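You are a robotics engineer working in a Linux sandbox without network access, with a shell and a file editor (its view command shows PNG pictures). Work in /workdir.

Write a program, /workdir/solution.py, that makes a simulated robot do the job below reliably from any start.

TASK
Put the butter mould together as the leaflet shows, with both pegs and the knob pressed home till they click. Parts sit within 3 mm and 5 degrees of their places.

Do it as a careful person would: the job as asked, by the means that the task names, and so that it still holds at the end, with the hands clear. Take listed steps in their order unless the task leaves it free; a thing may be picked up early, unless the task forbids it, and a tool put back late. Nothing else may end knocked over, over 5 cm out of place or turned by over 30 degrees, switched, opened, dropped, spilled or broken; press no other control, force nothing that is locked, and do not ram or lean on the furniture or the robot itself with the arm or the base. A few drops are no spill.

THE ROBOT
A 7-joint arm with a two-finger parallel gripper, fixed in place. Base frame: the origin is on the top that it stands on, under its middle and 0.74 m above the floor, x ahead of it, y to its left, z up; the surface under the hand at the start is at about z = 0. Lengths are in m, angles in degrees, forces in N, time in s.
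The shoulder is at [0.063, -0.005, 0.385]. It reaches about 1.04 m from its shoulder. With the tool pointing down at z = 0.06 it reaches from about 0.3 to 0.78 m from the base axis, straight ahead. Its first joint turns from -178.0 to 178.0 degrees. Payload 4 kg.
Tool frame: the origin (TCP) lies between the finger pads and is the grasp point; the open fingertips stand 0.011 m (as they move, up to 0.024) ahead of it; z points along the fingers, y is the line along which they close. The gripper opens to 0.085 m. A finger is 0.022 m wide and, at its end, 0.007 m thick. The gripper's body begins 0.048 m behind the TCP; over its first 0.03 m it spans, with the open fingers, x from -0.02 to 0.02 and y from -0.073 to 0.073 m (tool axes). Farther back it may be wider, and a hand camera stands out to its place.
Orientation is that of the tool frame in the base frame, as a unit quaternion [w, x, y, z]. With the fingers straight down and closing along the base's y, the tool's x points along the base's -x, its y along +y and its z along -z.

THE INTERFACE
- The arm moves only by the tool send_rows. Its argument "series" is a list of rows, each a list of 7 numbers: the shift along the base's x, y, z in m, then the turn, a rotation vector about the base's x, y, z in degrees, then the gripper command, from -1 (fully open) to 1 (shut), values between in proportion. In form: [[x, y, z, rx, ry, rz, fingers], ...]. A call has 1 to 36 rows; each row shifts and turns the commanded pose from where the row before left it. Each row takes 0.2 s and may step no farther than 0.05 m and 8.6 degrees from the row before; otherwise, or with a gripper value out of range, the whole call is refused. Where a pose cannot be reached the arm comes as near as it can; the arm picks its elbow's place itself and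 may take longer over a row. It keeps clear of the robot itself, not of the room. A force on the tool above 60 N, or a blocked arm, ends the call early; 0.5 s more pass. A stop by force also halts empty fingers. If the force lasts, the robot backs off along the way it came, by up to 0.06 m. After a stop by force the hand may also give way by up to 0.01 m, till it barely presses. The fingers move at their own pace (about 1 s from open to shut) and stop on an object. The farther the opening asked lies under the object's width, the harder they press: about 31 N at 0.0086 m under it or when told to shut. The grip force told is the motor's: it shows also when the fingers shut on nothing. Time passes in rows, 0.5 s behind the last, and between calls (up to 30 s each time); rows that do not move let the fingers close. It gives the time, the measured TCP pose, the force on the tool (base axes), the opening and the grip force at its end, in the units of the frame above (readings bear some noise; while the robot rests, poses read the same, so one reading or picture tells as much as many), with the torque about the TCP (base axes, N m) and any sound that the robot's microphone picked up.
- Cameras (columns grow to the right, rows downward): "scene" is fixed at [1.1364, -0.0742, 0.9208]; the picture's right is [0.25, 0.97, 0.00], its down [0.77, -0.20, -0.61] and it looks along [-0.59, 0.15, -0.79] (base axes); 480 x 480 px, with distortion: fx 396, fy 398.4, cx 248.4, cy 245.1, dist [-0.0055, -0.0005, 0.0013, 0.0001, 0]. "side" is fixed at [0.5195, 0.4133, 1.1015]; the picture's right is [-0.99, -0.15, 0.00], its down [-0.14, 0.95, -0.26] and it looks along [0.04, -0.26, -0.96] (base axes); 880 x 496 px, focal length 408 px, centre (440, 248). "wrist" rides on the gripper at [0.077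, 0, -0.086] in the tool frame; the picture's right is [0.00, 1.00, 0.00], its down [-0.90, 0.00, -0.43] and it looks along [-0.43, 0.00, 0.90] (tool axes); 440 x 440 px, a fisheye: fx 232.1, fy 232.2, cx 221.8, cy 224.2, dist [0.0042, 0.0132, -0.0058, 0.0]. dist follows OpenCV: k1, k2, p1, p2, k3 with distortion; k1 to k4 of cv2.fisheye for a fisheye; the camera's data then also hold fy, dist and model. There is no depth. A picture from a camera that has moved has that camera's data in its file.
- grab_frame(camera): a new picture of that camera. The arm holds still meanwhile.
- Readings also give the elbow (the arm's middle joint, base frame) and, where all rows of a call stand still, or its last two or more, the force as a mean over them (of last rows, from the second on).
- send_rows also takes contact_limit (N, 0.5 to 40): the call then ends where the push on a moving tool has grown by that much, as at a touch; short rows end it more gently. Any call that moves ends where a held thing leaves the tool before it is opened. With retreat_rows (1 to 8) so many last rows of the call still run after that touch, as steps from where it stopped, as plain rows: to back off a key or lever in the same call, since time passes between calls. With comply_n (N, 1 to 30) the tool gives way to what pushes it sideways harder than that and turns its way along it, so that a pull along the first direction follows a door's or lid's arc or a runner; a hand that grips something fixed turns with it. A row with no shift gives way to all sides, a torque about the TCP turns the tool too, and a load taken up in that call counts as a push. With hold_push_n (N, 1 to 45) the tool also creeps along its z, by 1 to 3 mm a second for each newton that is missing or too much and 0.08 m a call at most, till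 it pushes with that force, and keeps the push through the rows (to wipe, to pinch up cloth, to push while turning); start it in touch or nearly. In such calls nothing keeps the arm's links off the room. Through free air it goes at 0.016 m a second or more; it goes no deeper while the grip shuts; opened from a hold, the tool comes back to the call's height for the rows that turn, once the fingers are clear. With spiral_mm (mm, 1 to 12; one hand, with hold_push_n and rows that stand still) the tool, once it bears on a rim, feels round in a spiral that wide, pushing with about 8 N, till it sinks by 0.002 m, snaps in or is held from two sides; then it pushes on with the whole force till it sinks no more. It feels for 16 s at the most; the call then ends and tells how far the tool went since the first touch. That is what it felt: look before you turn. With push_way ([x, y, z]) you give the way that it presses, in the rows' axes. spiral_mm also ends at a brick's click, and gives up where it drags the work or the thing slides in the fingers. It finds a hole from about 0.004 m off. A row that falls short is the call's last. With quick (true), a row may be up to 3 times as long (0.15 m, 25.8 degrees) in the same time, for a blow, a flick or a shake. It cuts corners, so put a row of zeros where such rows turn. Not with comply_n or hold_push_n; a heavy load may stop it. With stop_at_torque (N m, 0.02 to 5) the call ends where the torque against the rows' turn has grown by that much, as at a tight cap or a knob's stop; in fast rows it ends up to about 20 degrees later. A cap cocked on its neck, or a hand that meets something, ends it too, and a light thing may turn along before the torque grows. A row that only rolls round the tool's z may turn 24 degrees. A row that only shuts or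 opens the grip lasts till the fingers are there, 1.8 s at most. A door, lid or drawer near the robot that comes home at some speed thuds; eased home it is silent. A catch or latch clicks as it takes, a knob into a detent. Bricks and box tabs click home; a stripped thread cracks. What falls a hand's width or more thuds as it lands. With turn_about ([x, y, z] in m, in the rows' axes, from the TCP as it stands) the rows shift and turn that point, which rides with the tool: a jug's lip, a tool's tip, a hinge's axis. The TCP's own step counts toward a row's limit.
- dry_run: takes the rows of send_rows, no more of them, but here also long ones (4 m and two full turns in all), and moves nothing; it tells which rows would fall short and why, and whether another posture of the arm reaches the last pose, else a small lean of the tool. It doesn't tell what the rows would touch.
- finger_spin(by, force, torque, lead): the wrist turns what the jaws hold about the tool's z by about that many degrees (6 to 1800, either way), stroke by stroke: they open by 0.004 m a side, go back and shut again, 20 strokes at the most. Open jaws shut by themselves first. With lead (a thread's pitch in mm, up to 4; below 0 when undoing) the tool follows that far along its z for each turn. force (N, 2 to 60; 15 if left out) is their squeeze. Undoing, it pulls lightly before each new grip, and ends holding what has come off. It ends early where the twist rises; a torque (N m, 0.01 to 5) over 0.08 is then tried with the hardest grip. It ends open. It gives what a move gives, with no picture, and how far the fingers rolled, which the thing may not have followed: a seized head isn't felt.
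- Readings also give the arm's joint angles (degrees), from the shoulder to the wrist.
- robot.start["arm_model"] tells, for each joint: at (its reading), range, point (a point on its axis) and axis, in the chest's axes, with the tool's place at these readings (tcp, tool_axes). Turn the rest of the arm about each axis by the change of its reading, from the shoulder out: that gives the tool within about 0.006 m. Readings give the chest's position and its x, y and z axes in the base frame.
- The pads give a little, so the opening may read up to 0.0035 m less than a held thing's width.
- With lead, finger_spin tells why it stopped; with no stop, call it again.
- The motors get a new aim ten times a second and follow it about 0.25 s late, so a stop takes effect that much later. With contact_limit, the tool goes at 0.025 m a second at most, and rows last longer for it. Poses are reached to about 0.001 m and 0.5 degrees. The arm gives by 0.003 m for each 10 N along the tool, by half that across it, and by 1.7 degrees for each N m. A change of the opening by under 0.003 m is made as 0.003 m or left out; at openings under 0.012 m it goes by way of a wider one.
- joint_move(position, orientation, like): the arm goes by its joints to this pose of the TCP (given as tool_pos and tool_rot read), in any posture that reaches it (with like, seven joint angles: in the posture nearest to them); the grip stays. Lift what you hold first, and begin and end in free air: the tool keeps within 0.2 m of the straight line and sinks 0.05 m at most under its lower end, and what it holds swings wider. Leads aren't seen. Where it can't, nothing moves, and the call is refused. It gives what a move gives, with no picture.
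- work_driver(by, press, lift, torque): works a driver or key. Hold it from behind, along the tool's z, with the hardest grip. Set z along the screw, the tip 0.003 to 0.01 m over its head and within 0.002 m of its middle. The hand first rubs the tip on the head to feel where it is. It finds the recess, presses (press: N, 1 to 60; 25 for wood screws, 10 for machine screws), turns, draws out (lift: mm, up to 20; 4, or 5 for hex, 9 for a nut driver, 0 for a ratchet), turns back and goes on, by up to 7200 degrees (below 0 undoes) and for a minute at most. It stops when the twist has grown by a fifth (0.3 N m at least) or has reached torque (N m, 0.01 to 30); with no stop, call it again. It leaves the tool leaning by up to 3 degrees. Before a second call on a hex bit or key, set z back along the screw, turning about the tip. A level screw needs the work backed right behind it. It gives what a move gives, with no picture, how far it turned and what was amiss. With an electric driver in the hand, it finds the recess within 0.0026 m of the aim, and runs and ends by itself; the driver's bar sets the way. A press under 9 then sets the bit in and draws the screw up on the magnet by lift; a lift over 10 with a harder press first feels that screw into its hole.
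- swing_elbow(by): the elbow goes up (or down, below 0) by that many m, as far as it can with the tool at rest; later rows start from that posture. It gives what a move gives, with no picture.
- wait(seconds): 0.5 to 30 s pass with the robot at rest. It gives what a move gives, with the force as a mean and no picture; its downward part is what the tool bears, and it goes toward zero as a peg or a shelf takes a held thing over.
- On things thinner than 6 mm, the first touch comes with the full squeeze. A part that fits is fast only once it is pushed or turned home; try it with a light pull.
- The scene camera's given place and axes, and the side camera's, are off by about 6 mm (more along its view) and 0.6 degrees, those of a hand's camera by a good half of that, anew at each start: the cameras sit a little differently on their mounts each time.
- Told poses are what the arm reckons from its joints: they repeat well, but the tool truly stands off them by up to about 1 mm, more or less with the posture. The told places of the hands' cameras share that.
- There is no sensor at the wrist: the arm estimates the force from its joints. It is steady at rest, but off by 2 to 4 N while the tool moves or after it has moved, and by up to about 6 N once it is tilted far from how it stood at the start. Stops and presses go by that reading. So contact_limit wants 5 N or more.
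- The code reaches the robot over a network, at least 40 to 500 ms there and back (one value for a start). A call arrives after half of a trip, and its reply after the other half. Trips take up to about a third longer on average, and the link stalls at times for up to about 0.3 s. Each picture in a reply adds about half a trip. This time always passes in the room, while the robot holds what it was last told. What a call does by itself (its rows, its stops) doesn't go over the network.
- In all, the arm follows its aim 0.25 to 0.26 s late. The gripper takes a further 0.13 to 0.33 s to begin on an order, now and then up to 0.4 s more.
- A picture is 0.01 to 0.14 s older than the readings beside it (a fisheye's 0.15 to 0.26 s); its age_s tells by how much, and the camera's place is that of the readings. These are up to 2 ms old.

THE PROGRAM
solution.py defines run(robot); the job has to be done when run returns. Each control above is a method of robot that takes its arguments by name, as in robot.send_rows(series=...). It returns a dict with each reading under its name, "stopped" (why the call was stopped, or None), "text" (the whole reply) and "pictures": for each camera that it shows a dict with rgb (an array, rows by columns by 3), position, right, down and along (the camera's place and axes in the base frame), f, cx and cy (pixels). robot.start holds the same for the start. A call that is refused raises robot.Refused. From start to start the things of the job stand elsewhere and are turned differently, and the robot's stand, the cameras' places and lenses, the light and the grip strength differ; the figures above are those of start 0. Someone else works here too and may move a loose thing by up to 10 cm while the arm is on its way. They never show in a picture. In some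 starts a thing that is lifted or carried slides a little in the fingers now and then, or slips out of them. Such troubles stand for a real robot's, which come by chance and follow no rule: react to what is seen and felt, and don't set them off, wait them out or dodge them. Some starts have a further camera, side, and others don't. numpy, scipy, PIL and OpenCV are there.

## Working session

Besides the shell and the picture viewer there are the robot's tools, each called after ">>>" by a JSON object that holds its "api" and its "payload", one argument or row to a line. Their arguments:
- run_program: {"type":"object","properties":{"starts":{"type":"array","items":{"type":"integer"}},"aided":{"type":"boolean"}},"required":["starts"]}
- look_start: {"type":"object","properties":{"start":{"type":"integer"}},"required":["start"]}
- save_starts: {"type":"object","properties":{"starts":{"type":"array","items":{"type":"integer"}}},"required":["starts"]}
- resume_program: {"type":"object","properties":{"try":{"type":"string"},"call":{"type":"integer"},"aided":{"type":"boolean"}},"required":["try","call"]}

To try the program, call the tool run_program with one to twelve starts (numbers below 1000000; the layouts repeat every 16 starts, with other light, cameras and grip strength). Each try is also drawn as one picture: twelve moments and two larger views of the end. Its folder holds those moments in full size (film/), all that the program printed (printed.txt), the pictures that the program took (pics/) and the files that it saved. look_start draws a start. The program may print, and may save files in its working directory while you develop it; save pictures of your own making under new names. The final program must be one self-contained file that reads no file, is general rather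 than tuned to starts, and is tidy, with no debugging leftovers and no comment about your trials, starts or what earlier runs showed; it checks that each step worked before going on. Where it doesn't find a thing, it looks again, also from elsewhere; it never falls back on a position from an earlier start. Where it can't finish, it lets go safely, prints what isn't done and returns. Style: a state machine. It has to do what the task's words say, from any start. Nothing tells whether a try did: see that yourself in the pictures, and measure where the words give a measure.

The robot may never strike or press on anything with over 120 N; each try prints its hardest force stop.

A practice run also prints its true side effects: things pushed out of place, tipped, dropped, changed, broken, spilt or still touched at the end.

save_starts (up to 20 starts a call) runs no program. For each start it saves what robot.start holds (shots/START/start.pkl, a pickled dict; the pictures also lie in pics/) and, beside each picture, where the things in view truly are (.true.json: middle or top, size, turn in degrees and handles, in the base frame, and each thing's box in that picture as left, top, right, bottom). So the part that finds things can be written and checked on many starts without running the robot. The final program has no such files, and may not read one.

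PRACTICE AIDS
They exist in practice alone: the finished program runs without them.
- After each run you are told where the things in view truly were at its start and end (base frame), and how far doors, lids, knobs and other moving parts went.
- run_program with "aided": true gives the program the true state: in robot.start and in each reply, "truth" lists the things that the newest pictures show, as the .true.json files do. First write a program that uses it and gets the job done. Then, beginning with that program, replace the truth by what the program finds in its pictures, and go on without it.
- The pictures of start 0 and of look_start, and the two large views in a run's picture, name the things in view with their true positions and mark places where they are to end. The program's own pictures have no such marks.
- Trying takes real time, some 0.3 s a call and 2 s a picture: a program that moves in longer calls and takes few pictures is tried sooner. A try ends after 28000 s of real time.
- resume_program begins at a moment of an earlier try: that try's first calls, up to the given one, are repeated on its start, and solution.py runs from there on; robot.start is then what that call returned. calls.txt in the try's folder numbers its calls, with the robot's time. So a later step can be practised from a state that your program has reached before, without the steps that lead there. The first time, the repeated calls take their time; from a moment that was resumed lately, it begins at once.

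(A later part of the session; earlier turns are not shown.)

```bash
cd /workdir && cat src/35_world.py src/40_arm.py
```

```text
# ---------------------------------------------------------------- what is where

def best_views(views, p, count):
    """The views that see the point best: from near and from above."""
    ray = [view.eye - p for view in views]
    merit = [r[2] / np.linalg.norm(r) ** 2 * view.sees(view.project(p)) for view, r in zip(views, ray)]
    return [views[k] for k in np.argsort(merit)[::-1][:count] if merit[k] > 0.35 * max(merit)]


def canonical(kind, T):
    """The same pose of a round thing, turned about its axis till its x points as far down as it can."""
    if not kind.round:
        return T
    return T @ spin(Z, heading(-T[2, :2]) if abs(T[2, 2]) < 0.999 else -heading(T[:3, 0]))


LEVELS = (0.0, 8 * MM, 16 * MM)


class World:
    """The table and the things on it."""

    LOW, HIGH = np.array([-0.2, -0.8]), np.array([1.05, 0.85])

    def __init__(self):
        self.mould, self.leaflet = Thing(BASE), Thing(LEAFLET)
        self.boards = [Thing(BOARD), Thing(RACK)]
        kinds = [YOKE, LONG_SIDE, LONG_SIDE, SHORT_END, SHORT_END, PLUNGER, BLOCK, KNOB, COLLAR, PEG, PEG]
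        self.loose = [Thing(kind) for kind in kinds]
        self.stand = Thing(STAND, np.eye(4))
        self.edges, self.rim = None, np.zeros((0, 2))

    def things(self, *but):
        every = [self.leaflet, self.mould, *self.boards, *self.loose]
        return [thing for thing in every if thing.T is not None and thing not in but]

    def near(self, p, reach, *but):
        return [thing for thing in self.things(*but) if np.linalg.norm(thing.middle - p) < reach + thing.kind.radius]

    def gaps(self, P, *but, reach=0.04):
        """Each point's distance, up to `reach`, from the table and the things on it."""
        flat = P.reshape(-1, 3)
        gap = np.minimum(flat[:, 2], reach)
        low, high = flat.min(0), flat.max(0)
        for thing in self.things(*but) + [self.stand]:
            berth = 0.02 if thing is self.leaflet else 0.0
            corners = apply(thing.T, thing.kind.corners)
            if (corners.min(0) < high + reach + berth).all() and (corners.max(0) > low - reach - berth).all():
                local = apply(inv(thing.T), flat)
                near = np.flatnonzero((np.abs(local - thing.kind.middle) < thing.kind.half + reach + berth).all(1))
                gap[near] = np.minimum(gap[near], thing.kind.shape.distance(local[near]) - berth)
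        return gap.reshape(P.shape[:-1])

    def learn_table(self, chart):
        green = chart.layer([view.colours["table"] for view in chart.views], 0) > 0.7
        green = ndimage.binary_opening(green, iterations=2)
        labels, _ = ndimage.label(green)
        sizes = np.bincount(labels[green])
        self.widen_table(chart.grid[green & (sizes > 0.05 * sizes.max())[labels]])

    def widen_table(self, points):
        hull = ConvexHull(np.r_[self.rim, points[:, :2]])
        self.edges, self.rim = hull.equations, hull.points[hull.vertices]

    def screen(self, view):
        """Takes the leaflet's drawings out of a view, and tones down the floor beyond the table."""
        if self.leaflet.T is not None:
            view.clear &= ~view.silhouette(LEAFLET.shape.pieces, self.leaflet.T, 4)
        t = np.linspace(0, 1, 25)[:, None]
        rim = np.concatenate([a + t * (b - a) for a, b in zip(self.rim, np.roll(self.rim, -1, axis=0))])
        top = np.zeros(view.clear.shape, np.uint8)
        cv2.fillPoly(top, [np.rint(view.project(np.c_[rim, np.zeros(len(rim))])).astype(np.int32)], 1)
        beyond = ndimage.distance_transform_edt(top == 0) * view.eye[2] / view.focal[0]
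        for name in ("walnut", "carved"):
            view.colours[name] *= np.interp(beyond, (7 * MM, 16 * MM), (1, 0.3)).astype(np.float32)
        return view

    def chart(self, views, p=None, reach=0.0):
        """A chart of the whole table, or of a patch round p."""
        low, high = self.rim.min(0) - 0.1, self.rim.max(0) + 0.1
        if p is not None:
            low, high = p[:2] - reach, p[:2] + reach
        return Chart(views, low, high)

    def inland(self, P):
        """How far the points lie inside the table's edge."""
        return -(P[..., :2] @ self.edges[:, :2].T + self.edges[:, 2]).max(-1)

    def clashes(self, kind, T, others):
        for other in others:
            if bool(other.kind.holds) == bool(kind.holds) or "slate" not in (kind.colour, other.kind.colour):
                theirs = kind.shape.distance(apply(inv(T) @ other.T, other.kind.flesh))
                if np.mean(other.distance(apply(T, kind.flesh)) < 0) > 0.2 or np.mean(theirs < 0) > 0.2:
                    return True
        return False

    def stands(self, kind, T, others):
        """Whether something bears a thing at this pose."""
        P = apply(T, kind.skin)
        lowest = P[:, 2].min()
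        borne = lowest < 22 * MM or any(other.distance(P).min() < 7 * MM for other in others)
        return lowest > -7 * MM and borne

    def judge(self, kind, T, views, reaches, leeway=1.0, but=()):
        """Fits a thing of this kind from T; gives how well it then explains the pictures, and the pose."""
        middle = apply(T, kind.middle)
        others = self.near(middle, kind.radius + 0.08, *but)
        views = best_views(views, middle, 3)
        lean = 0.1 if not kind.holds else 8 if kind.round else 0.06 / kind.radius
        sigma = leeway * spread(3, 3, 1.5 if kind.holds else 0.1, lean, lean, 4)
        hiding = [other for other in others if other.kind.colour != "slate" or not kind.round or abs(T[2, 2]) > 0.9]
        T, support = fit(kind.shape, T, views, hiding, frame_at(middle), sigma, reaches)
        if not support or self.clashes(kind, T, others) or not self.stands(kind, T, others):
            return 0.0, T
        return support + colour_match(kind, T, views, others), canonical(kind, T)

    def search(self, thing, chart, anyhow=False):
        """The best (score, pose) for the thing all over the chart; `anyhow` allows for its having been dropped."""
        kind = thing.kind
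        rests = range(len(kind.rests) if anyhow or kind.round else 1)
        levels = [0.0] + [8 * MM] * bool(kind.holds) + [20 * MM, 32 * MM, 50 * MM, 96 * MM] * anyhow
        images = [unexplained(view, kind, self.things(thing)) for view in chart.views]
        allowed = self.inland(chart.grid) > (-0.025 if kind.round else 0.012)
        proposals = [(score, T, 0.1 * rest ** 0.5) for rest, level in itertools.product(rests, levels)
                     for score, T in chart.propose(kind, rest, level, images, allowed, 8)]
        proposals.sort(key=lambda proposal: proposal[2] - proposal[0])
        reaches = (24, 24, 16, 12, 8, 6) if kind is LEAFLET else (7, 6, 5, 4, 3, 3)
        judged = [(*self.judge(kind, T, chart.views, reaches, but=[thing]), odd)
                  for _, T, odd in proposals[:48 if anyhow else 16]]
        return max(judged, key=lambda entry: entry[0] - 0.3 * entry[2], default=(0.0, None))[:2]

    def find(self, thing, chart, anyhow=False):
        score, T = self.search(thing, chart, anyhow)
        thing.T = T if score > (0.7 if thing.kind.holds else 0.6) else None

    def track(self, thing, views, closely=False, anyhow=False):
        """Follows a part from where it was last seen, and looks round about if it is no longer there; tells if it is seen."""
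        kind, middle = thing.kind, thing.middle
        score, T = self.judge(kind, thing.T, views, (7, 6, 5, 4, 3, 3), but=[thing])
        for reach, enough in ((0.025, np.inf if closely or kind.round else 1.3), (0.15, 1.05)):
            if score < enough:
                found = self.search(thing, self.chart(views, middle, reach + kind.radius), anyhow)
                if found[0] > score + 0.02:
                    score, T = found
        if score > 0.8:
            thing.T = self.levelled(kind, T, views, [thing])
        return score > 0.8

    def levelled(self, kind, T, views, but):
        """Where a thing lies flat on the table or a board, its pose fitted with that in mind."""
        for rest, flip in itertools.product(kind.rests, kind.flips):
            up = T[:3, :3] @ flip[:3, :3] @ rest[2, :3]
            if np.abs(rest[2, :3]).max() > 0.999 and angle(up, Z) < (7 if kind.round else 2.5):
                middle = apply(T, kind.middle)
                flat = frame_at(middle) @ pose(aligning(up, Z)) @ frame_at(-middle) @ T
                lowest = apply(flat, kind.corners)[:, 2].min()
                level = min(LEVELS, key=lambda z: abs(z - lowest))
                if abs(level - lowest) < 3.5 * MM:
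                    others = [other for other in self.near(middle, kind.radius + 0.08, *but) if other.kind.holds]
                    return fit(kind.shape, moved(flat, (level - lowest) * Z), views, others, frame_at(middle),
                               spread(2, 2, 0.02, 0.01, 0.01, 2), (3, 3, 2.5, 2.5))[0]
        return T

    def sight_mould(self, views):
        """Fits the mould to the views, and looks for it in them if it has been moved; tells whether it is seen."""
        mould = self.mould
        shape, others = mould.kind.shape, self.near(mould.middle, 0.2, mould)
        steady, loose = spread(0.3, 0.3, 0.15, 0.02, 0.02, 0.15), spread(3, 3, 0.15, 0.02, 0.02, 1.5)
        level = shift(*mould.T[:2, 3]) @ spin(Z, heading(mould.T[:3, 0]))
        T, support = fit(shape, level, views, others, level, steady, (3, 3, 2.5, 2.5))
        U, better = fit(shape, level, views, others, level, loose, (9, 7, 5, 4, 3, 2.5, 2.5))
        if max(support, better) < 0.33:
            score, found = self.search(mould, self.chart(views, mould.middle, 0.28))
            if score > 0.6:
                level = min((found @ flip for flip in BASE.flips), key=lambda F: angle(F[:3, 0], T[:3, 0]))
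                U, better = fit(shape, level, views, others, level, loose, (6, 4, 3, 2.5, 2.5))
        if better > support + 0.04:
            T, support = U, better
        if support > 0.33:
            mould.T = T
        return support > 0.33

    def astray(self, step, T):
        """By how many m and degrees a part at T is off its place."""
        kind, goal = step.kind, self.mould.T @ step.T
        distance = np.linalg.norm(apply(T, kind.middle) - apply(goal, kind.middle))
        return distance, min(angle(T[:3, 2], (goal @ flip)[:3, 2]) if kind.round else apart(T, goal @ flip)[1]
                             for flip in kind.flips)

    def build_in(self, part, step):
        """Makes a part that sits in its place one with the mould."""
        self.loose.remove(part)
        shape = copy.deepcopy(self.mould.kind.shape).add(step.kind.shape, step.T)
        self.mould.kind = Kind("mould", shape, BASE.colour, flips=[Z], dyed=PLINTH)

    def find_boards(self, chart):
        for board in self.boards:
            if board.T is None:
                self.find(board, chart)
            if board.T is not None:
                self.widen_table(apply(board.T, board.kind.corners))
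        board = self.boards[0]
        if board.T is not None:
            def holder_seen(T):
                spot = apply(T, PEG_HOLDER.pieces[0].centre)
                views = best_views(chart.views, spot, 3)
                return fit(PEG_HOLDER, T, views, [], frame_at(spot), spread(1, 1, 0.3, 0.1, 0.1, 0.5), (4, 3, 3))[1]
            board.T = max((board.T @ spin(Z, yaw) for yaw in (0, 90, 180, 270)), key=holder_seen)
# ---------------------------------------------------------------- the arm

def tool_pose(p, yaw, pitch=0.0):
    """Fingers down, the camera looking toward heading `yaw`; `pitch` swings the fingers that way."""
    return pose(turn(Z, yaw) @ turn(Y, 180 - pitch), p)


class Kinematics:
    """Shoulder-elbow-wrist model of the arm, good enough to choose postures."""

    def __init__(self, start):
        model = start["arm_model"]
        points = np.array(model["point"]) + start["chest position"]
        self.shoulder = np.r_[points[0, :2], points[1, 2]]
        self.upper = np.linalg.norm(points[3] - points[1])
        self.fore = np.linalg.norm(points[5] - points[3])
        self.hand = np.linalg.norm(np.array(model["tcp"]) - model["point"][5])
        self.range = np.array(model["range"], float)

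    def forward(self, q):
        upper = turn(Z, q[0]) @ turn(Y, q[1]) @ turn(Z, -q[2])
        fore = upper @ turn(Y, q[3])
        hand = fore @ turn(Z, -q[4]) @ turn(Y, q[5]) @ turn(Z, 180 - q[6])
        return pose(hand, self.shoulder + self.upper * upper[:, 2] + self.fore * fore[:, 2] + self.hand * hand[:, 2])

    def solve(self, T):
        """Joint angles with the elbow upright and the forearm twisted least; None where the pose is out of reach."""
        line = T[:3, 3] - self.hand * T[:3, 2] - self.shoulder
        span = np.linalg.norm(line)
        bend = (span ** 2 - self.upper ** 2 - self.fore ** 2) / (2 * self.upper * self.fore)
        if abs(bend) >= 1:
            return None
        lift = np.arccos((self.upper ** 2 + span ** 2 - self.fore ** 2) / (2 * self.upper * span))
        q1, q2, q4 = heading(line), np.degrees(np.arccos(line[2] / span) - lift), np.degrees(np.arccos(bend))
        R = (turn(Z, q1) @ turn(Y, q2 + q4)).T @ T[:3, :3]
        q5, q6, q7 = -heading(R[:, 2]), np.degrees(np.arccos(np.clip(R[2, 2], -1, 1))), -heading((R[2, 0], -R[2, 1]))
        if abs(q5) > 90:
            q5, q6, q7 = wrap(q5 + 180), -q6, wrap(q7 + 180)
        return np.array([q1, q2, 0, q4, q5, q6, q7])

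    def strain(self, T):
        """How near the joints come to their limits at this tool pose; inf where it is not to be reached."""
        q = self.solve(T)
        if q is None:
            return np.inf
        room = np.minimum(q - self.range[:, 0], self.range[:, 1] - q)
        slack = np.r_[room - (70, 5, 10, 3, 25, 8, 15), q[3] - 22, 160 - abs(q[6] + q[4] * np.cos(np.radians(q[5])))]
        easy = np.array([15, 15, 15, 6, 40, 15, 25, 25, 25])
        sideways = (q[4] * min(1.0, abs(q[5]) / 12) / 65) ** 4
        return (np.clip(1 - slack / easy, 0, 1) ** 2).sum() + sideways if slack.min() > 0 else np.inf

    def outward(self, radius, azimuth, height):
        """The pose with the fingers down and the last joint at mid-range."""
        return tool_pose(np.r_[self.shoulder[:2] + radius * turn(Z, azimuth)[:2, 0], height], azimuth + 180)


class Arm:
    """Moves the robot and keeps track of the pose that it aims at."""

    def __init__(self, robot):
        self.robot = robot
        self.kinematics = Kinematics(robot.start)
        self.reading, self.datum = robot.start, 0.0
        self.aim = self.measured
        self.grip = -1.0
        self.clicked = False

    @property
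    def measured(self):
        w, x, y, z = self.reading["tool_rot"]
        return pose(Rotation.from_quat([x, y, z, w]).as_matrix(), self.reading["tool_pos"] - self.datum * Z)

    @property
    def width(self):
        return self.reading["gripper_width"]

    @property
    def joints(self):
        return np.array(self.reading["joint angles"], float)

    def set_datum(self, height):
        """Counts heights from this one on."""
        self.datum, self.aim = self.datum + height, moved(self.aim, -height * Z)

    def arrived(self, T):
        distance, degrees = apart(T, self.measured)
        return not self.reading["stopped"] and distance < 3 * MM and degrees < 2.5

    def send(self, series, **options):
        self.reading = self.robot.send_rows(series=[[*map(float, row), self.grip] for row in series], **options)
        self.clicked |= any(sound in self.reading["text"] for sound in ("snap", "click"))

    def follow(self, poses, pace, **options):
        """Runs through the poses, `pace` m to a row at most, and comes to rest; tells whether the last was reached."""
        way = []
        for A, B in zip([self.aim] + poses, poses + poses[-1:]):
            distance, degrees = apart(A, B)
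            n = int(max(distance / pace, degrees / 5)) + 1
            way += [between(A, B, k / n) for k in range(1, n + 1)]
        for first in range(0, len(way), 36):
            series = []
            for T in way[first:first + 36]:
                series.append(np.r_[T[:3, 3] - self.aim[:3, 3], np.degrees(rotvec(T[:3, :3] @ self.aim[:3, :3].T))])
                self.aim = T
            self.send(series, **options)
            if not self.arrived(self.aim):
                self.aim = self.measured
                return False
        self.aim = between(self.aim, self.measured, 0.5)
        return True

    def line(self, T, pace=0.02, **options):
        return self.follow([T], pace, **options)

    def rise(self, by, pace=0.01, **options):
        return self.line(moved(self.aim, by * Z), pace, **options)

    def push_down(self, force, **options):
        self.send([np.zeros(6)] * 4, hold_push_n=force, push_way=[0, 0, -1], **options)
        self.aim = self.measured

    def swing(self, T, like):
        """Goes to T by the joints, into the posture nearest to the one given."""
        x, y, z, w = map(float, Rotation.from_matrix(T[:3, :3]).as_quat())
        try:
            self.reading = self.robot.joint_move(position=(T[:3, 3] + self.datum * Z).tolist(), orientation=[w, x, y, z],
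                                                 like=like.tolist())
        except self.robot.Refused:
            postures = np.linspace(self.joints, like, 8)[1:-1]
            return self.follow([self.kinematics.forward(q) for q in postures] + [T], 0.025)
        there = self.arrived(T)
        self.aim = between(T, self.measured, 0.5 if there else 1.0)
        return there

    def jaws(self, opening):
        self.grip = float(np.clip(1 - 2 * opening / SPAN, -1, 1))
        self.send([np.zeros(6)])
```

```bash
cd /workdir && cat src/45_plan.py dev_tail.py mk.sh lg.sh ed.py
```

```text
# ---------------------------------------------------------------- choosing grips and ways

TILT_LIMIT = 56
BACK = 0.07
MARGINS = ((5 * MM, 0.0), (3.3 * MM, 0.7), (2.2 * MM, 2.0))
REGRIP = 12.0

Plan = collections.namedtuple("Plan", "cost grip width tool opening direct")
Stance = collections.namedtuple("Stance", "cost tool opening")
NOWHERE = Stance(np.inf, None, None)


def crowding(gap):
    """The cost of passing a thing at this distance."""
    return np.where(gap > 0.9 * MM, (3 * MM / np.clip(gap, 0.9 * MM, 6 * MM)) ** 2 - 0.25, np.inf)


def leaning(tools):
    tilt = np.degrees(np.arccos(np.clip(-tools[..., 2, 2], -1, 1)))
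    return np.where(tilt < TILT_LIMIT, (tilt / 25) ** 2, np.inf)


def tip_corners(openings):
    """The corners of both fingertips (tool frame) for each of the openings."""
    corners = [(np.full_like(openings, x), side * (openings / 2 + y), fingertip(openings))
               for x in (-11 * MM, 0, 11 * MM) for y in (0, 7 * MM) for side in (-1, 1)]
    return np.moveaxis(np.array(corners), -1, 0)


@functools.lru_cache(maxsize=None)
def grips(kind):
    """Every way to hold a kind of thing: the tool's poses in its frame, the widths between the pads, the costs."""
    found = []
    offsets = (0, 3, -3, 6, -6) if kind.round else (0,)
    for axis, width, point, awkward in kind.holds:
        _, skin, berth = hand(round(width) + 2)
        skin = np.r_[skin[(berth > 0) & (berth < 8 * MM)], skin[berth == 10 * MM][::3]]
        for side, degrees, offset in itertools.product((1, -1), np.arange(0, 360, 7.5), offsets):
            z = turn(axis, degrees) @ np.roll(axis, 1)
            R = np.c_[np.cross(side * axis, z), side * axis, z]
            for bite, shallow in ((2, 4.0), (4, 2.0), (7, 0.7), (11, 0.2), (16, 0.0)):
                G = pose(R, np.array(point) * MM + R @ (offset * MM, 0, bite * MM - fingertip(width * MM)))
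                inside = apply(inv(G), kind.skin)
                depth = fingertip(width * MM) - inside[np.abs(inside[:, 0]) < 11 * MM, 2].min()
                if depth > 38 * MM or kind.shape.distance(apply(G, skin)).min() < 1.5 * MM:
                    break
                found.append((G, width * MM, awkward + shallow + (offset / 6) ** 2 + max(0, depth / MM - 26) / 6))
    return tuple(map(np.array, zip(*found)))


@functools.lru_cache(maxsize=None)
def table_costs(kind):
    """For each rest and grip, the cost of that grip on a bare table."""
    G, widths, _ = grips(kind)
    costs = []
    for rest in kind.rests:
        tools = (rest @ kind.symmetries)[None] @ G[:, None]
        heights = np.einsum("gsj,gpj->gsp", tools[..., 2, :3], tip_corners(widths)) + tools[..., 2, 3:]
        steady = np.abs(rest[2, :3]).max() > 0.999 or kind is not COLLAR
        costs.append((leaning(tools) + crowding(heights.min(2))).min(1) + (0 if steady else np.inf))
    return np.array(costs)


@functools.lru_cache(maxsize=None)
def onward_costs(kind):
    """For each rest, the cost of getting a thing that lies so on a bare table upright, by regripping if need be."""
    table, own = table_costs(kind), grips(kind)[2]
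    upright = leaning((kind.symmetries[None] @ grips(kind)[0][:, None])).min(1)
    onward = (table + own + upright).min(1)
    for _ in kind.rests:
        onward = np.minimum(onward, (table + own + (table + onward[:, None]).min(0)).min(1) + REGRIP)
    return onward


class Planner:
    """Chooses grips, places and ways that keep the hand clear of things and within the arm's reach."""

    def __init__(self, world, kinematics):
        self.world, self.kinematics = world, kinematics

    def clearance(self, tools, opening, *but):
        _, skin, berth = hand(round(opening / MM))
        return (self.world.gaps(np.array([apply(T, skin) for T in tools]), *but) - berth).min()

    def stance(self, tool, width, part):
        """What it costs to work at this pose, coming or going open along the fingers and shut straight up."""
        back = [tool @ shift(z=-d) for d in (0, 0.012, 0.03, BACK)]
        up = [moved(tool, d * Z) for d in (0, 0.012, 0.03, 0.06, 0.12)]
        cost = self.kinematics.strain(tool) + 0.5 * max(self.kinematics.strain(T) for T in (back[-1], up[-1]))
        if np.isinf(cost):
            return NOWHERE
        shut, best = self.clearance(up[:-1], width, part), NOWHERE
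        for margin, tight in MARGINS:
            if tight + crowding(shut) < best.cost:
                opening = width + 2 * margin
                room = tight + float(crowding(min(shut, self.clearance(back, opening, part))))
                best = min(best, Stance(room, tool, opening), key=lambda stance: stance.cost)
        return best._replace(cost=best.cost + cost + float(leaning(tool)))

    def bounds(self, part, poses, extra, G, widths):
        """The tool poses of each grip on the part at each of its poses, and for each a cost that it can't go under."""
        tools = poses[None] @ G[:, None]
        least = leaning(tools) + extra
        g, s = np.nonzero(np.isfinite(least))
        for k in range(0, len(g), 4000):
            i, j = g[k:k + 4000], s[k:k + 4000]
            tips = np.concatenate([tip_corners(widths[i] + more) for more in (0, 2 * MARGINS[-1][0])], axis=1)
            P = np.einsum("nij,npj->npi", tools[i, j, :3, :3], tips) + tools[i, j, None, :3, 3]
            least[i, j] += crowding(self.world.gaps(P, part, reach=6 * MM).min(1))
        return tools, least

    def best_stance(self, part, tools, least, extra, width, limit):
        best = NOWHERE
        for k in np.argsort(least):
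            if not least[k] < min(limit, best.cost - 0.1):
                break
            stance = self.stance(tools[k], width, part)
            if stance.cost + extra[k] < best.cost:
                best = stance._replace(cost=stance.cost + extra[k])
        return best

    def goal_poses(self, step):
        """The poses at which the part may be let go, and what letting go early costs."""
        poses = [self.world.mould.T @ shift(z=z) @ step.T @ step.kind.symmetries for z in step.early]
        return np.concatenate(poses), np.repeat(step.early / (7 * MM), len(poses[0]))

    def fetch(self, part, step, T=None, shunned=()):
        """The best grip on the part: one that takes it to its place, or else to the table for a better one."""
        kind = part.kind
        G, widths, own = grips(kind)
        own = own + sum(4.0 * (np.abs(G - grip).max((1, 2)) < 0.14) for grip in shunned)
        poses = (part.T if T is None else T) @ kind.symmetries
        picks, pick_least = self.bounds(part, poses, 0.0, G, widths)
        usable = np.flatnonzero(np.isfinite(pick_least.min(1)))
        G, widths, own, picks, pick_least = (array[usable] for array in (G, widths, own, picks, pick_least))
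        detour = (table_costs(kind)[:, usable] + onward_costs(kind)[:, None]).min(0) + REGRIP
        goals, early = self.goal_poses(step)
        puts, put_least = self.bounds(part, goals, early if step.kind is kind else np.inf, G, widths)
        least = own + pick_least.min(1) + np.minimum(put_least.min(1), detour)
        best = None
        for g in np.argsort(least)[:400]:
            limit = best.cost - 0.2 if best else np.inf
            if not least[g] < limit:
                break
            pick = self.best_stance(part, picks[g], pick_least[g], np.zeros(len(poses)), widths[g],
                                    limit - least[g] + pick_least[g].min())
            left = limit - own[g] - pick.cost if pick.tool is not None else -np.inf
            put = self.best_stance(part, puts[g], put_least[g], early, widths[g], min(left, detour[g]))
            if min(put.cost, detour[g]) < left:
                best = Plan(own[g] + pick.cost + min(put.cost, detour[g]), G[g], widths[g], pick.tool, pick.opening,
                            put.cost < detour[g])
        return best

    def put(self, part, grip, width, poses, extra):
        """The best stance for letting go of a held part at one of these poses."""
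        tools, least = self.bounds(part, poses, extra, grip[None], np.array([width]))
        return self.best_stance(part, tools[0], least[0], extra, width, np.inf)

    def lay_down(self, part, grip, width, step):
        """The best stance for laying a held part on a free spot of the table, to take it up anew."""
        kind = part.kind
        spots = np.array([(x, y, 0.012) for x in np.arange(0.1, 0.7, 0.02) for y in np.arange(-0.35, 0.6, 0.02)])
        around = spots[:, None] + ring(kind.radius + 0.03, 0, 12)
        free = np.min([np.minimum(thing.distance(spots), thing.distance(around).min(1) + 0.03)
                       for thing in self.world.things(part) + [self.world.stand]], axis=0)
        free = np.minimum(free, self.world.inland(spots) - kind.radius + 0.03)
        radius = np.linalg.norm(spots[:, :2] - self.kinematics.shoulder[:2], axis=1)
        merit = np.minimum(free, 0.11) - 0.4 * np.abs(radius - 0.45) - 0.04 * np.linalg.norm(spots - part.middle, axis=1)
        options = []
        for k in np.argsort(-merit)[:60:15]:
            for rest, onward, steady in zip(kind.rests, onward_costs(kind), np.isfinite(table_costs(kind)).any(1)):
                for yaw in range(0, 360, 45) if steady and np.isfinite(onward) else ():
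                    T = shift(*spots[k, :2]) @ spin(Z, yaw) @ rest
                    stance = self.put(part, grip, width, T @ kind.symmetries, np.zeros(len(kind.symmetries)))
                    options += [(stance.cost + onward, stance, T)] * (stance.tool is not None)
            if options:
                break
        options.sort(key=lambda option: option[0])
        for _, stance, T in options[:6]:
            if step.kind is not kind or self.fetch(part, step, T):
                return stance
        return options[0][1] if options else NOWHERE

    def route(self, A, joints, B, points, *but):
        """The lowest safe way from A to B for these points of the tool frame: up, across and down.

        Gives the poses over A and B and the postures that lead from one to the other; none for a short, straight way.
        """
        K = self.kinematics
        distance, degrees = apart(A, B)
        upright = K.solve(A)
        drift = np.zeros(7) if upright is None else joints - upright
        straight = distance < 0.16 and degrees < 25 and np.abs(drift[:4]).max() < 25
        for height in np.arange(max(A[2, 3], B[2, 3]), 0.5, 0.02):
            up, over = (moved(T, (height - T[2, 3]) * Z) for T in (A, B))
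            if K.solve(over) is None:
                break
            first, last = joints if K.solve(up) is None else K.solve(up) + drift, K.solve(over)
            share = np.linspace(0, 1, 25)
            across = [between(up, over, t) if straight else K.forward(first + t * (last - first)) for t in share]
            legs = 0 if straight else int(abs(last[0] - first[0]) / 65) + 1
            found = up, [first + (last - first) * (k + 1) / legs for k in range(legs)], over
            if self.world.gaps(np.array([apply(T, points) for T in across]), *but).min() > (0.015 if straight else 0.035):
                break
        return found


# ================= development hooks (not part of the final program)
import pickle as _pk, time as _time, os as _os, traceback as _tb
np.set_printoptions(precision=2, suppress=True, linewidth=220)
_LOG = []
_KINDS = {k.name: k for k in (BASE, LONG_SIDE, SHORT_END, BLOCK, PLUNGER, YOKE, COLLAR, PEG, KNOB, LEAFLET, RACK, BOARD)}
_TRUE = {'long side': 'long side', 'short end': 'short end', 'carved block': 'carved block', 'plunger': 'plunger', 'yoke': 'yoke', 'collar': 'stop collar', 'peg': 'yoke peg', 'knob': 'plunger knob'}
def _draw(v, items, sc=2):
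    im = cv2.resize(np.clip(v.image[..., ::-1], 0, 255).astype(np.uint8), None, fx=sc, fy=sc, interpolation=cv2.INTER_CUBIC)
    for th in items:
        l, n = visible_contour(v, th.kind.shape, th.T, [o for o in items if o is not th])
        for p in (v.project(apply(th.T, l)) + .5) * sc - .5:
            cv2.circle(im, (int(p[0] * 16), int(p[1] * 16)), 8, (0, 0, 255), -1, cv2.LINE_AA, 4)
    return im
def _d(T):
    d = pose_step(T); return np.r_[d[:3] * 1e3, np.degrees(d[3:])]
_run0, _init0 = Job.run, Job.__init__
def _init(self, robot):
    self.resumed = None
    if robot.start['time_s'] > 0.5:
        self.resumed = st = _pk.loads(_RESUME)
        robot.start = dict(robot.start, **{k: st['start'][k] for k in ('arm_model', 'chest position', 'pictures')})
    _init0(self, robot)
    if self.resumed:
        w = self.world; self.arm.set_datum(st['datum']); self.camera.__dict__.update(st['camera']); w.edges, w.rim = st['edges'], st['rim']
        w.mould.T, w.leaflet.T, w.boards[0].T, w.boards[1].T = st['fixed']
        for step in STEPS[:st['done']]: w.build_in([p for p in w.loose if p.kind is step.kind][0], step)
        self.done = st['done']; w.loose = [Thing(_KINDS[n], T) for n, T in st['loose']]
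Job.__init__ = _init
def _run(self):
    log = open('log.txt', 'w'); shots = []; robot = self.robot; world = self.world
    def say(*a): print(*a, file=log, flush=True)
    send0, pic0, sp0, sm0, tr0, sh0, lo0, ip0 = self.arm.send, self.picture, self.sight_part, world.sight_mould, world.track, self.sight_hole, self.lower, self.in_place
    def send(series, **o):
        send0(series, **o); r = self.arm.reading
        extra = [l for l in r['text'].split('\n') if l and not l.startswith(('time_s', 'tool_', 'contact_', 'torque', 'gripper_', 'grasp_', 'joint a', 'elbow', 'chest', 'truth', 'mean force', 'joints allow', 'stopped in row'))]
        if r['stopped'] or extra or 'hold_push_n' in o or not self.arm.arrived(self.arm.aim) or (len(series) == 1 and self.arm.grip == 1):
            say('    send', len(series), {k: v for k, v in o.items() if k != 'push_way'}, 't%.0f' % r['time_s'], 'z%.1f' % (r['tool_pos'][2] * 1e3), 'off', (self.arm.measured[:3, 3] - self.arm.aim[:3, 3]).round(4) * 1e3, 'F', np.array(r['contact_force']), 'w%.1f' % (r['gripper_width'] * 1e3), 'STOP ' + str(r['stopped']).replace('the force on the tool changed by as much as was asked', 'touch').replace('stopped in ', '').split('; the comm')[0][:120] if r['stopped'] else '', ' | '.join(extra)[:300])
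    g0 = robot.grab_frame; truth = [None]
    class R:
        Refused = robot.Refused
        def grab_frame(_, **k):
            r = g0(**k); t = r.get('truth'); truth[0] = t['things'] if isinstance(t, dict) else t; return r
    self.robot = R()
    def true_of(th):
        c = [t for t in truth[0] or [] if t['name'] == _TRUE.get(th.kind.name)]
        if not c or th.T is None: return ''
        t = min(c, key=lambda t: np.linalg.norm(t['centre'] - th.middle))
        return 'TRUE-est %s tilt %s/%.1f yaw %s/%.1f' % (((t['centre'] - th.middle) * 1e3).round(1), t.get('tilt'), angle(th.T[:3, 2], Z), t['yaw'], heading(th.T[:3, 0]))
    def picture():
        v = pic0(); v.truth = truth[0]; shots.append(v); return v
    def sight_part(view, doubt):
        ok = sp0(view, doubt); (ok or doubt or self.visits['align'] < 0) and say('    part', 'SLID' if ok else '', _d(inv(self.grip) @ self.plan.grip).round(1), true_of(self.part)); return ok
    def sight_mould(views):
        T = world.mould.T; ok = sm0(views); d = _d(inv(T) @ world.mould.T)[[0, 1, 2, 5]]
        if not ok or np.abs(d).max() > 0.7: say('    mould', ok, d)
        return ok
    def sight_hole(view):
        e = sh0(view); say('    hole', e[:2] * 1e3); return e
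    def lower(h, aside):
        r = lo0(h, aside); say('    lowered', aside[:2] * 1e3, 'to %.1f: %.1f' % (h * 1e3, r * 1e3)); return r
    def in_place(T):
        ok = ip0(T); a = world.astray(self.step, T); say('    in_place', ok, '%.1f mm %.1f deg' % (a[0] * 1e3, a[1]), true_of(Thing(self.step.kind, world.mould.T @ self.step.T))); return ok
    def track(th, *a, **k):
        m = th.middle; s = tr0(th, *a, **k)
        if th is self.part or not s or np.linalg.norm(th.middle - m) > 0.005: say('    track', th.kind.name, s, (th.middle * 1e3).round(0), 'by', ((th.middle - m) * 1e3).round(0), true_of(th) or 'tilt %.1f' % angle(th.T[:3, 2], Z))
        return s
    self.arm.send, self.picture, self.sight_part, world.sight_mould, world.track, self.sight_hole, self.lower, self.in_place = send, picture, sight_part, sight_mould, track, sight_hole, lower, in_place
    sw0 = self.arm.swing
    def swing(T, q):
        ok = sw0(T, q)
        if not ok or np.abs(self.arm.joints - q).max() > 15: say('    swing', ok, q.round(0), self.arm.joints, self.arm.reading['stopped'], 'w%.1f' % (self.arm.width * 1e3))
        return ok
    self.arm.swing = swing
    count = [0]; trail = []
    def wrapped(name):
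        f = getattr(self, name)
        def g():
            t0 = _time.process_time()
            say(name, self.part.kind.name if self.part else '', 't%.1f' % self.arm.reading['time_s'], 'pic', count[0])
            if name == 'begin_step':
                trail.append('|')
                _pk.dump(dict(start={k: (robot.start[k] if k != 'pictures' else {'wrist': {q: robot.start[k]['wrist'][q] for q in ('position', 'right', 'down', 'along')}}) for k in ('arm_model', 'chest position', 'pictures')}, datum=self.arm.datum, camera=self.camera.__dict__, edges=world.edges, rim=world.rim, fixed=[t.T for t in (world.mould, world.leaflet, *world.boards)], done=self.done, loose=[(p.kind.name, p.T) for p in world.loose], time=self.arm.reading['time_s']), open('state%02d.pkl' % self.done, 'wb'))
            elif self.visits[name] > 1 and name in ('survey', 'calibrate', 'locate', 'align', 'insert', 'press') or name in ('search', 'recover', 'lay_down', 'give_up', 'seek_mould', 'make_room'): trail.append(name)
            try: nxt = f()
            finally:
                for v in shots:
                    items = world.things()
                    if self.grip is not None: items = [t for t in items if t is not self.part] + [Thing(self.part.kind, v.tool @ inv(self.grip))]
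                    _LOG.append(dict(n=count[0], state=name, jpg=cv2.imencode('.png', v.raw)[1], nominal=self.camera.nominal, focal=v.focal, centre=v.centre, dist=v.dist, tool=v.tool, opening=v.opening, mount=self.camera.mount, table=self.camera.table, grip=self.grip, plan_grip=self.plan and self.plan.grip, width=self.plan and self.plan.width, part=self.part and self.part.kind.name, placed=self.done, things=[(t.kind.name, t.T) for t in items], truth=v.truth, edges=world.edges, rim=world.rim))
                    count[0] += 1
                del shots[:]
            if name == 'plan_grip' and self.plan: say('    plan %.1f' % self.plan.cost, 'direct', self.plan.direct, 'w%.0f open %.0f' % (self.plan.width * 1e3, self.plan.opening * 1e3), 'tilt %.0f' % angle(self.plan.tool[:3, 2], -Z), 'tcp', (self.plan.grip[:3, 3] * 1e3).round(0))
            if name == 'carry' and self.stance and self.stance.tool is not None: say('    stance %.1f tilt %.0f early %.0f' % (self.stance.cost, angle(self.stance.tool[:3, 2], -Z), self.early * 1e3))
            if name == 'calibrate': say('    mount', _d(self.camera.mount), 'datum %.2f' % (self.arm.datum * 1e3), 'missing', [t.kind.name for t in [world.leaflet, *world.boards, *world.loose] if t.T is None])
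            if name == 'align' and self.grip is not None: say('    held', true_of(self.part))
            if name == 'insert' and self.grip is not None: say('    at', _d(inv(world.mould.T @ self.goal) @ self.arm.measured @ inv(self.grip)).round(1))
            say('    cpu %.1f' % (_time.process_time() - t0)) if _time.process_time() - t0 > 6 else None
            if len(trail) > _TRAIL and name != 'give_up': return self.give_up
            return nxt
        g.__name__ = name
        return g
    for name in _STATES: setattr(self, name, wrapped(name))
    if self.resumed: self.survey = self.begin_step
    try: _run0(self)
    except Exception: say(_tb.format_exc()); print(_tb.format_exc()[-600:])
    finally:
        _pk.dump(_LOG, open('log.pkl', 'wb')); print(' '.join(trail), 't%.0f' % self.arm.reading['time_s'])
Job.run = _run
_v0 = View.__init__
def _vi(self, picture, camera, tcp, opening):
    _v0(self, picture, camera, tcp, opening); self.raw = np.asarray(picture['rgb'], np.uint8); self.opening = opening
View.__init__ = _vi
_names = [n for n in Job.__dict__ if not n.startswith('_')]
_STATES = [n for n in _names[_names.index('survey'):] if n not in ('in_place',)]
_TRAIL = 36
cd /workdir; python build.py; cat core.py dev_tail.py > solution.py
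if [ -n "$1" ]; then python - "$1" "$2" <<'P'
import sys,pickle
b=open('/workdir/runs/%s/state%02d.pkl'%(sys.argv[1],int(sys.argv[2])),'rb').read()
open('/workdir/solution.py','a').write('_RESUME = %r\n'%b)
t=pickle.loads(b)['time']
print('call',[l for l in open('/workdir/runs/%s/calls.txt'%sys.argv[1]) if float(l.split()[1])<=t+0.051][-2:])
P
fi
python -c "import ast;ast.parse(open('/workdir/solution.py').read())"; python -m pyflakes core.py 2>/dev/null
sed -e 's/array//g; s/  */ /g; s/\[ /[/g; s/ \]/]/g' runs/$1/log.txt | grep -v -E "^(plan_grip|release|grasp|choose|begin_step|end_step)" | sed -n "${2:-1},${3:-9999}p" | cut -c1-${4:-220}
def edit(f,*pairs):
    s=open(f).read()
    for a,b in pairs:
        assert a in s,(f,a)
        s=s.replace(a,b)
    open(f,'w').write(s)
def cut(f,a,b,new):
    s=open(f).read(); i=s.index(a); j=s.index(b,i); open(f,'w').write(s[:i]+new+s[j:])
```

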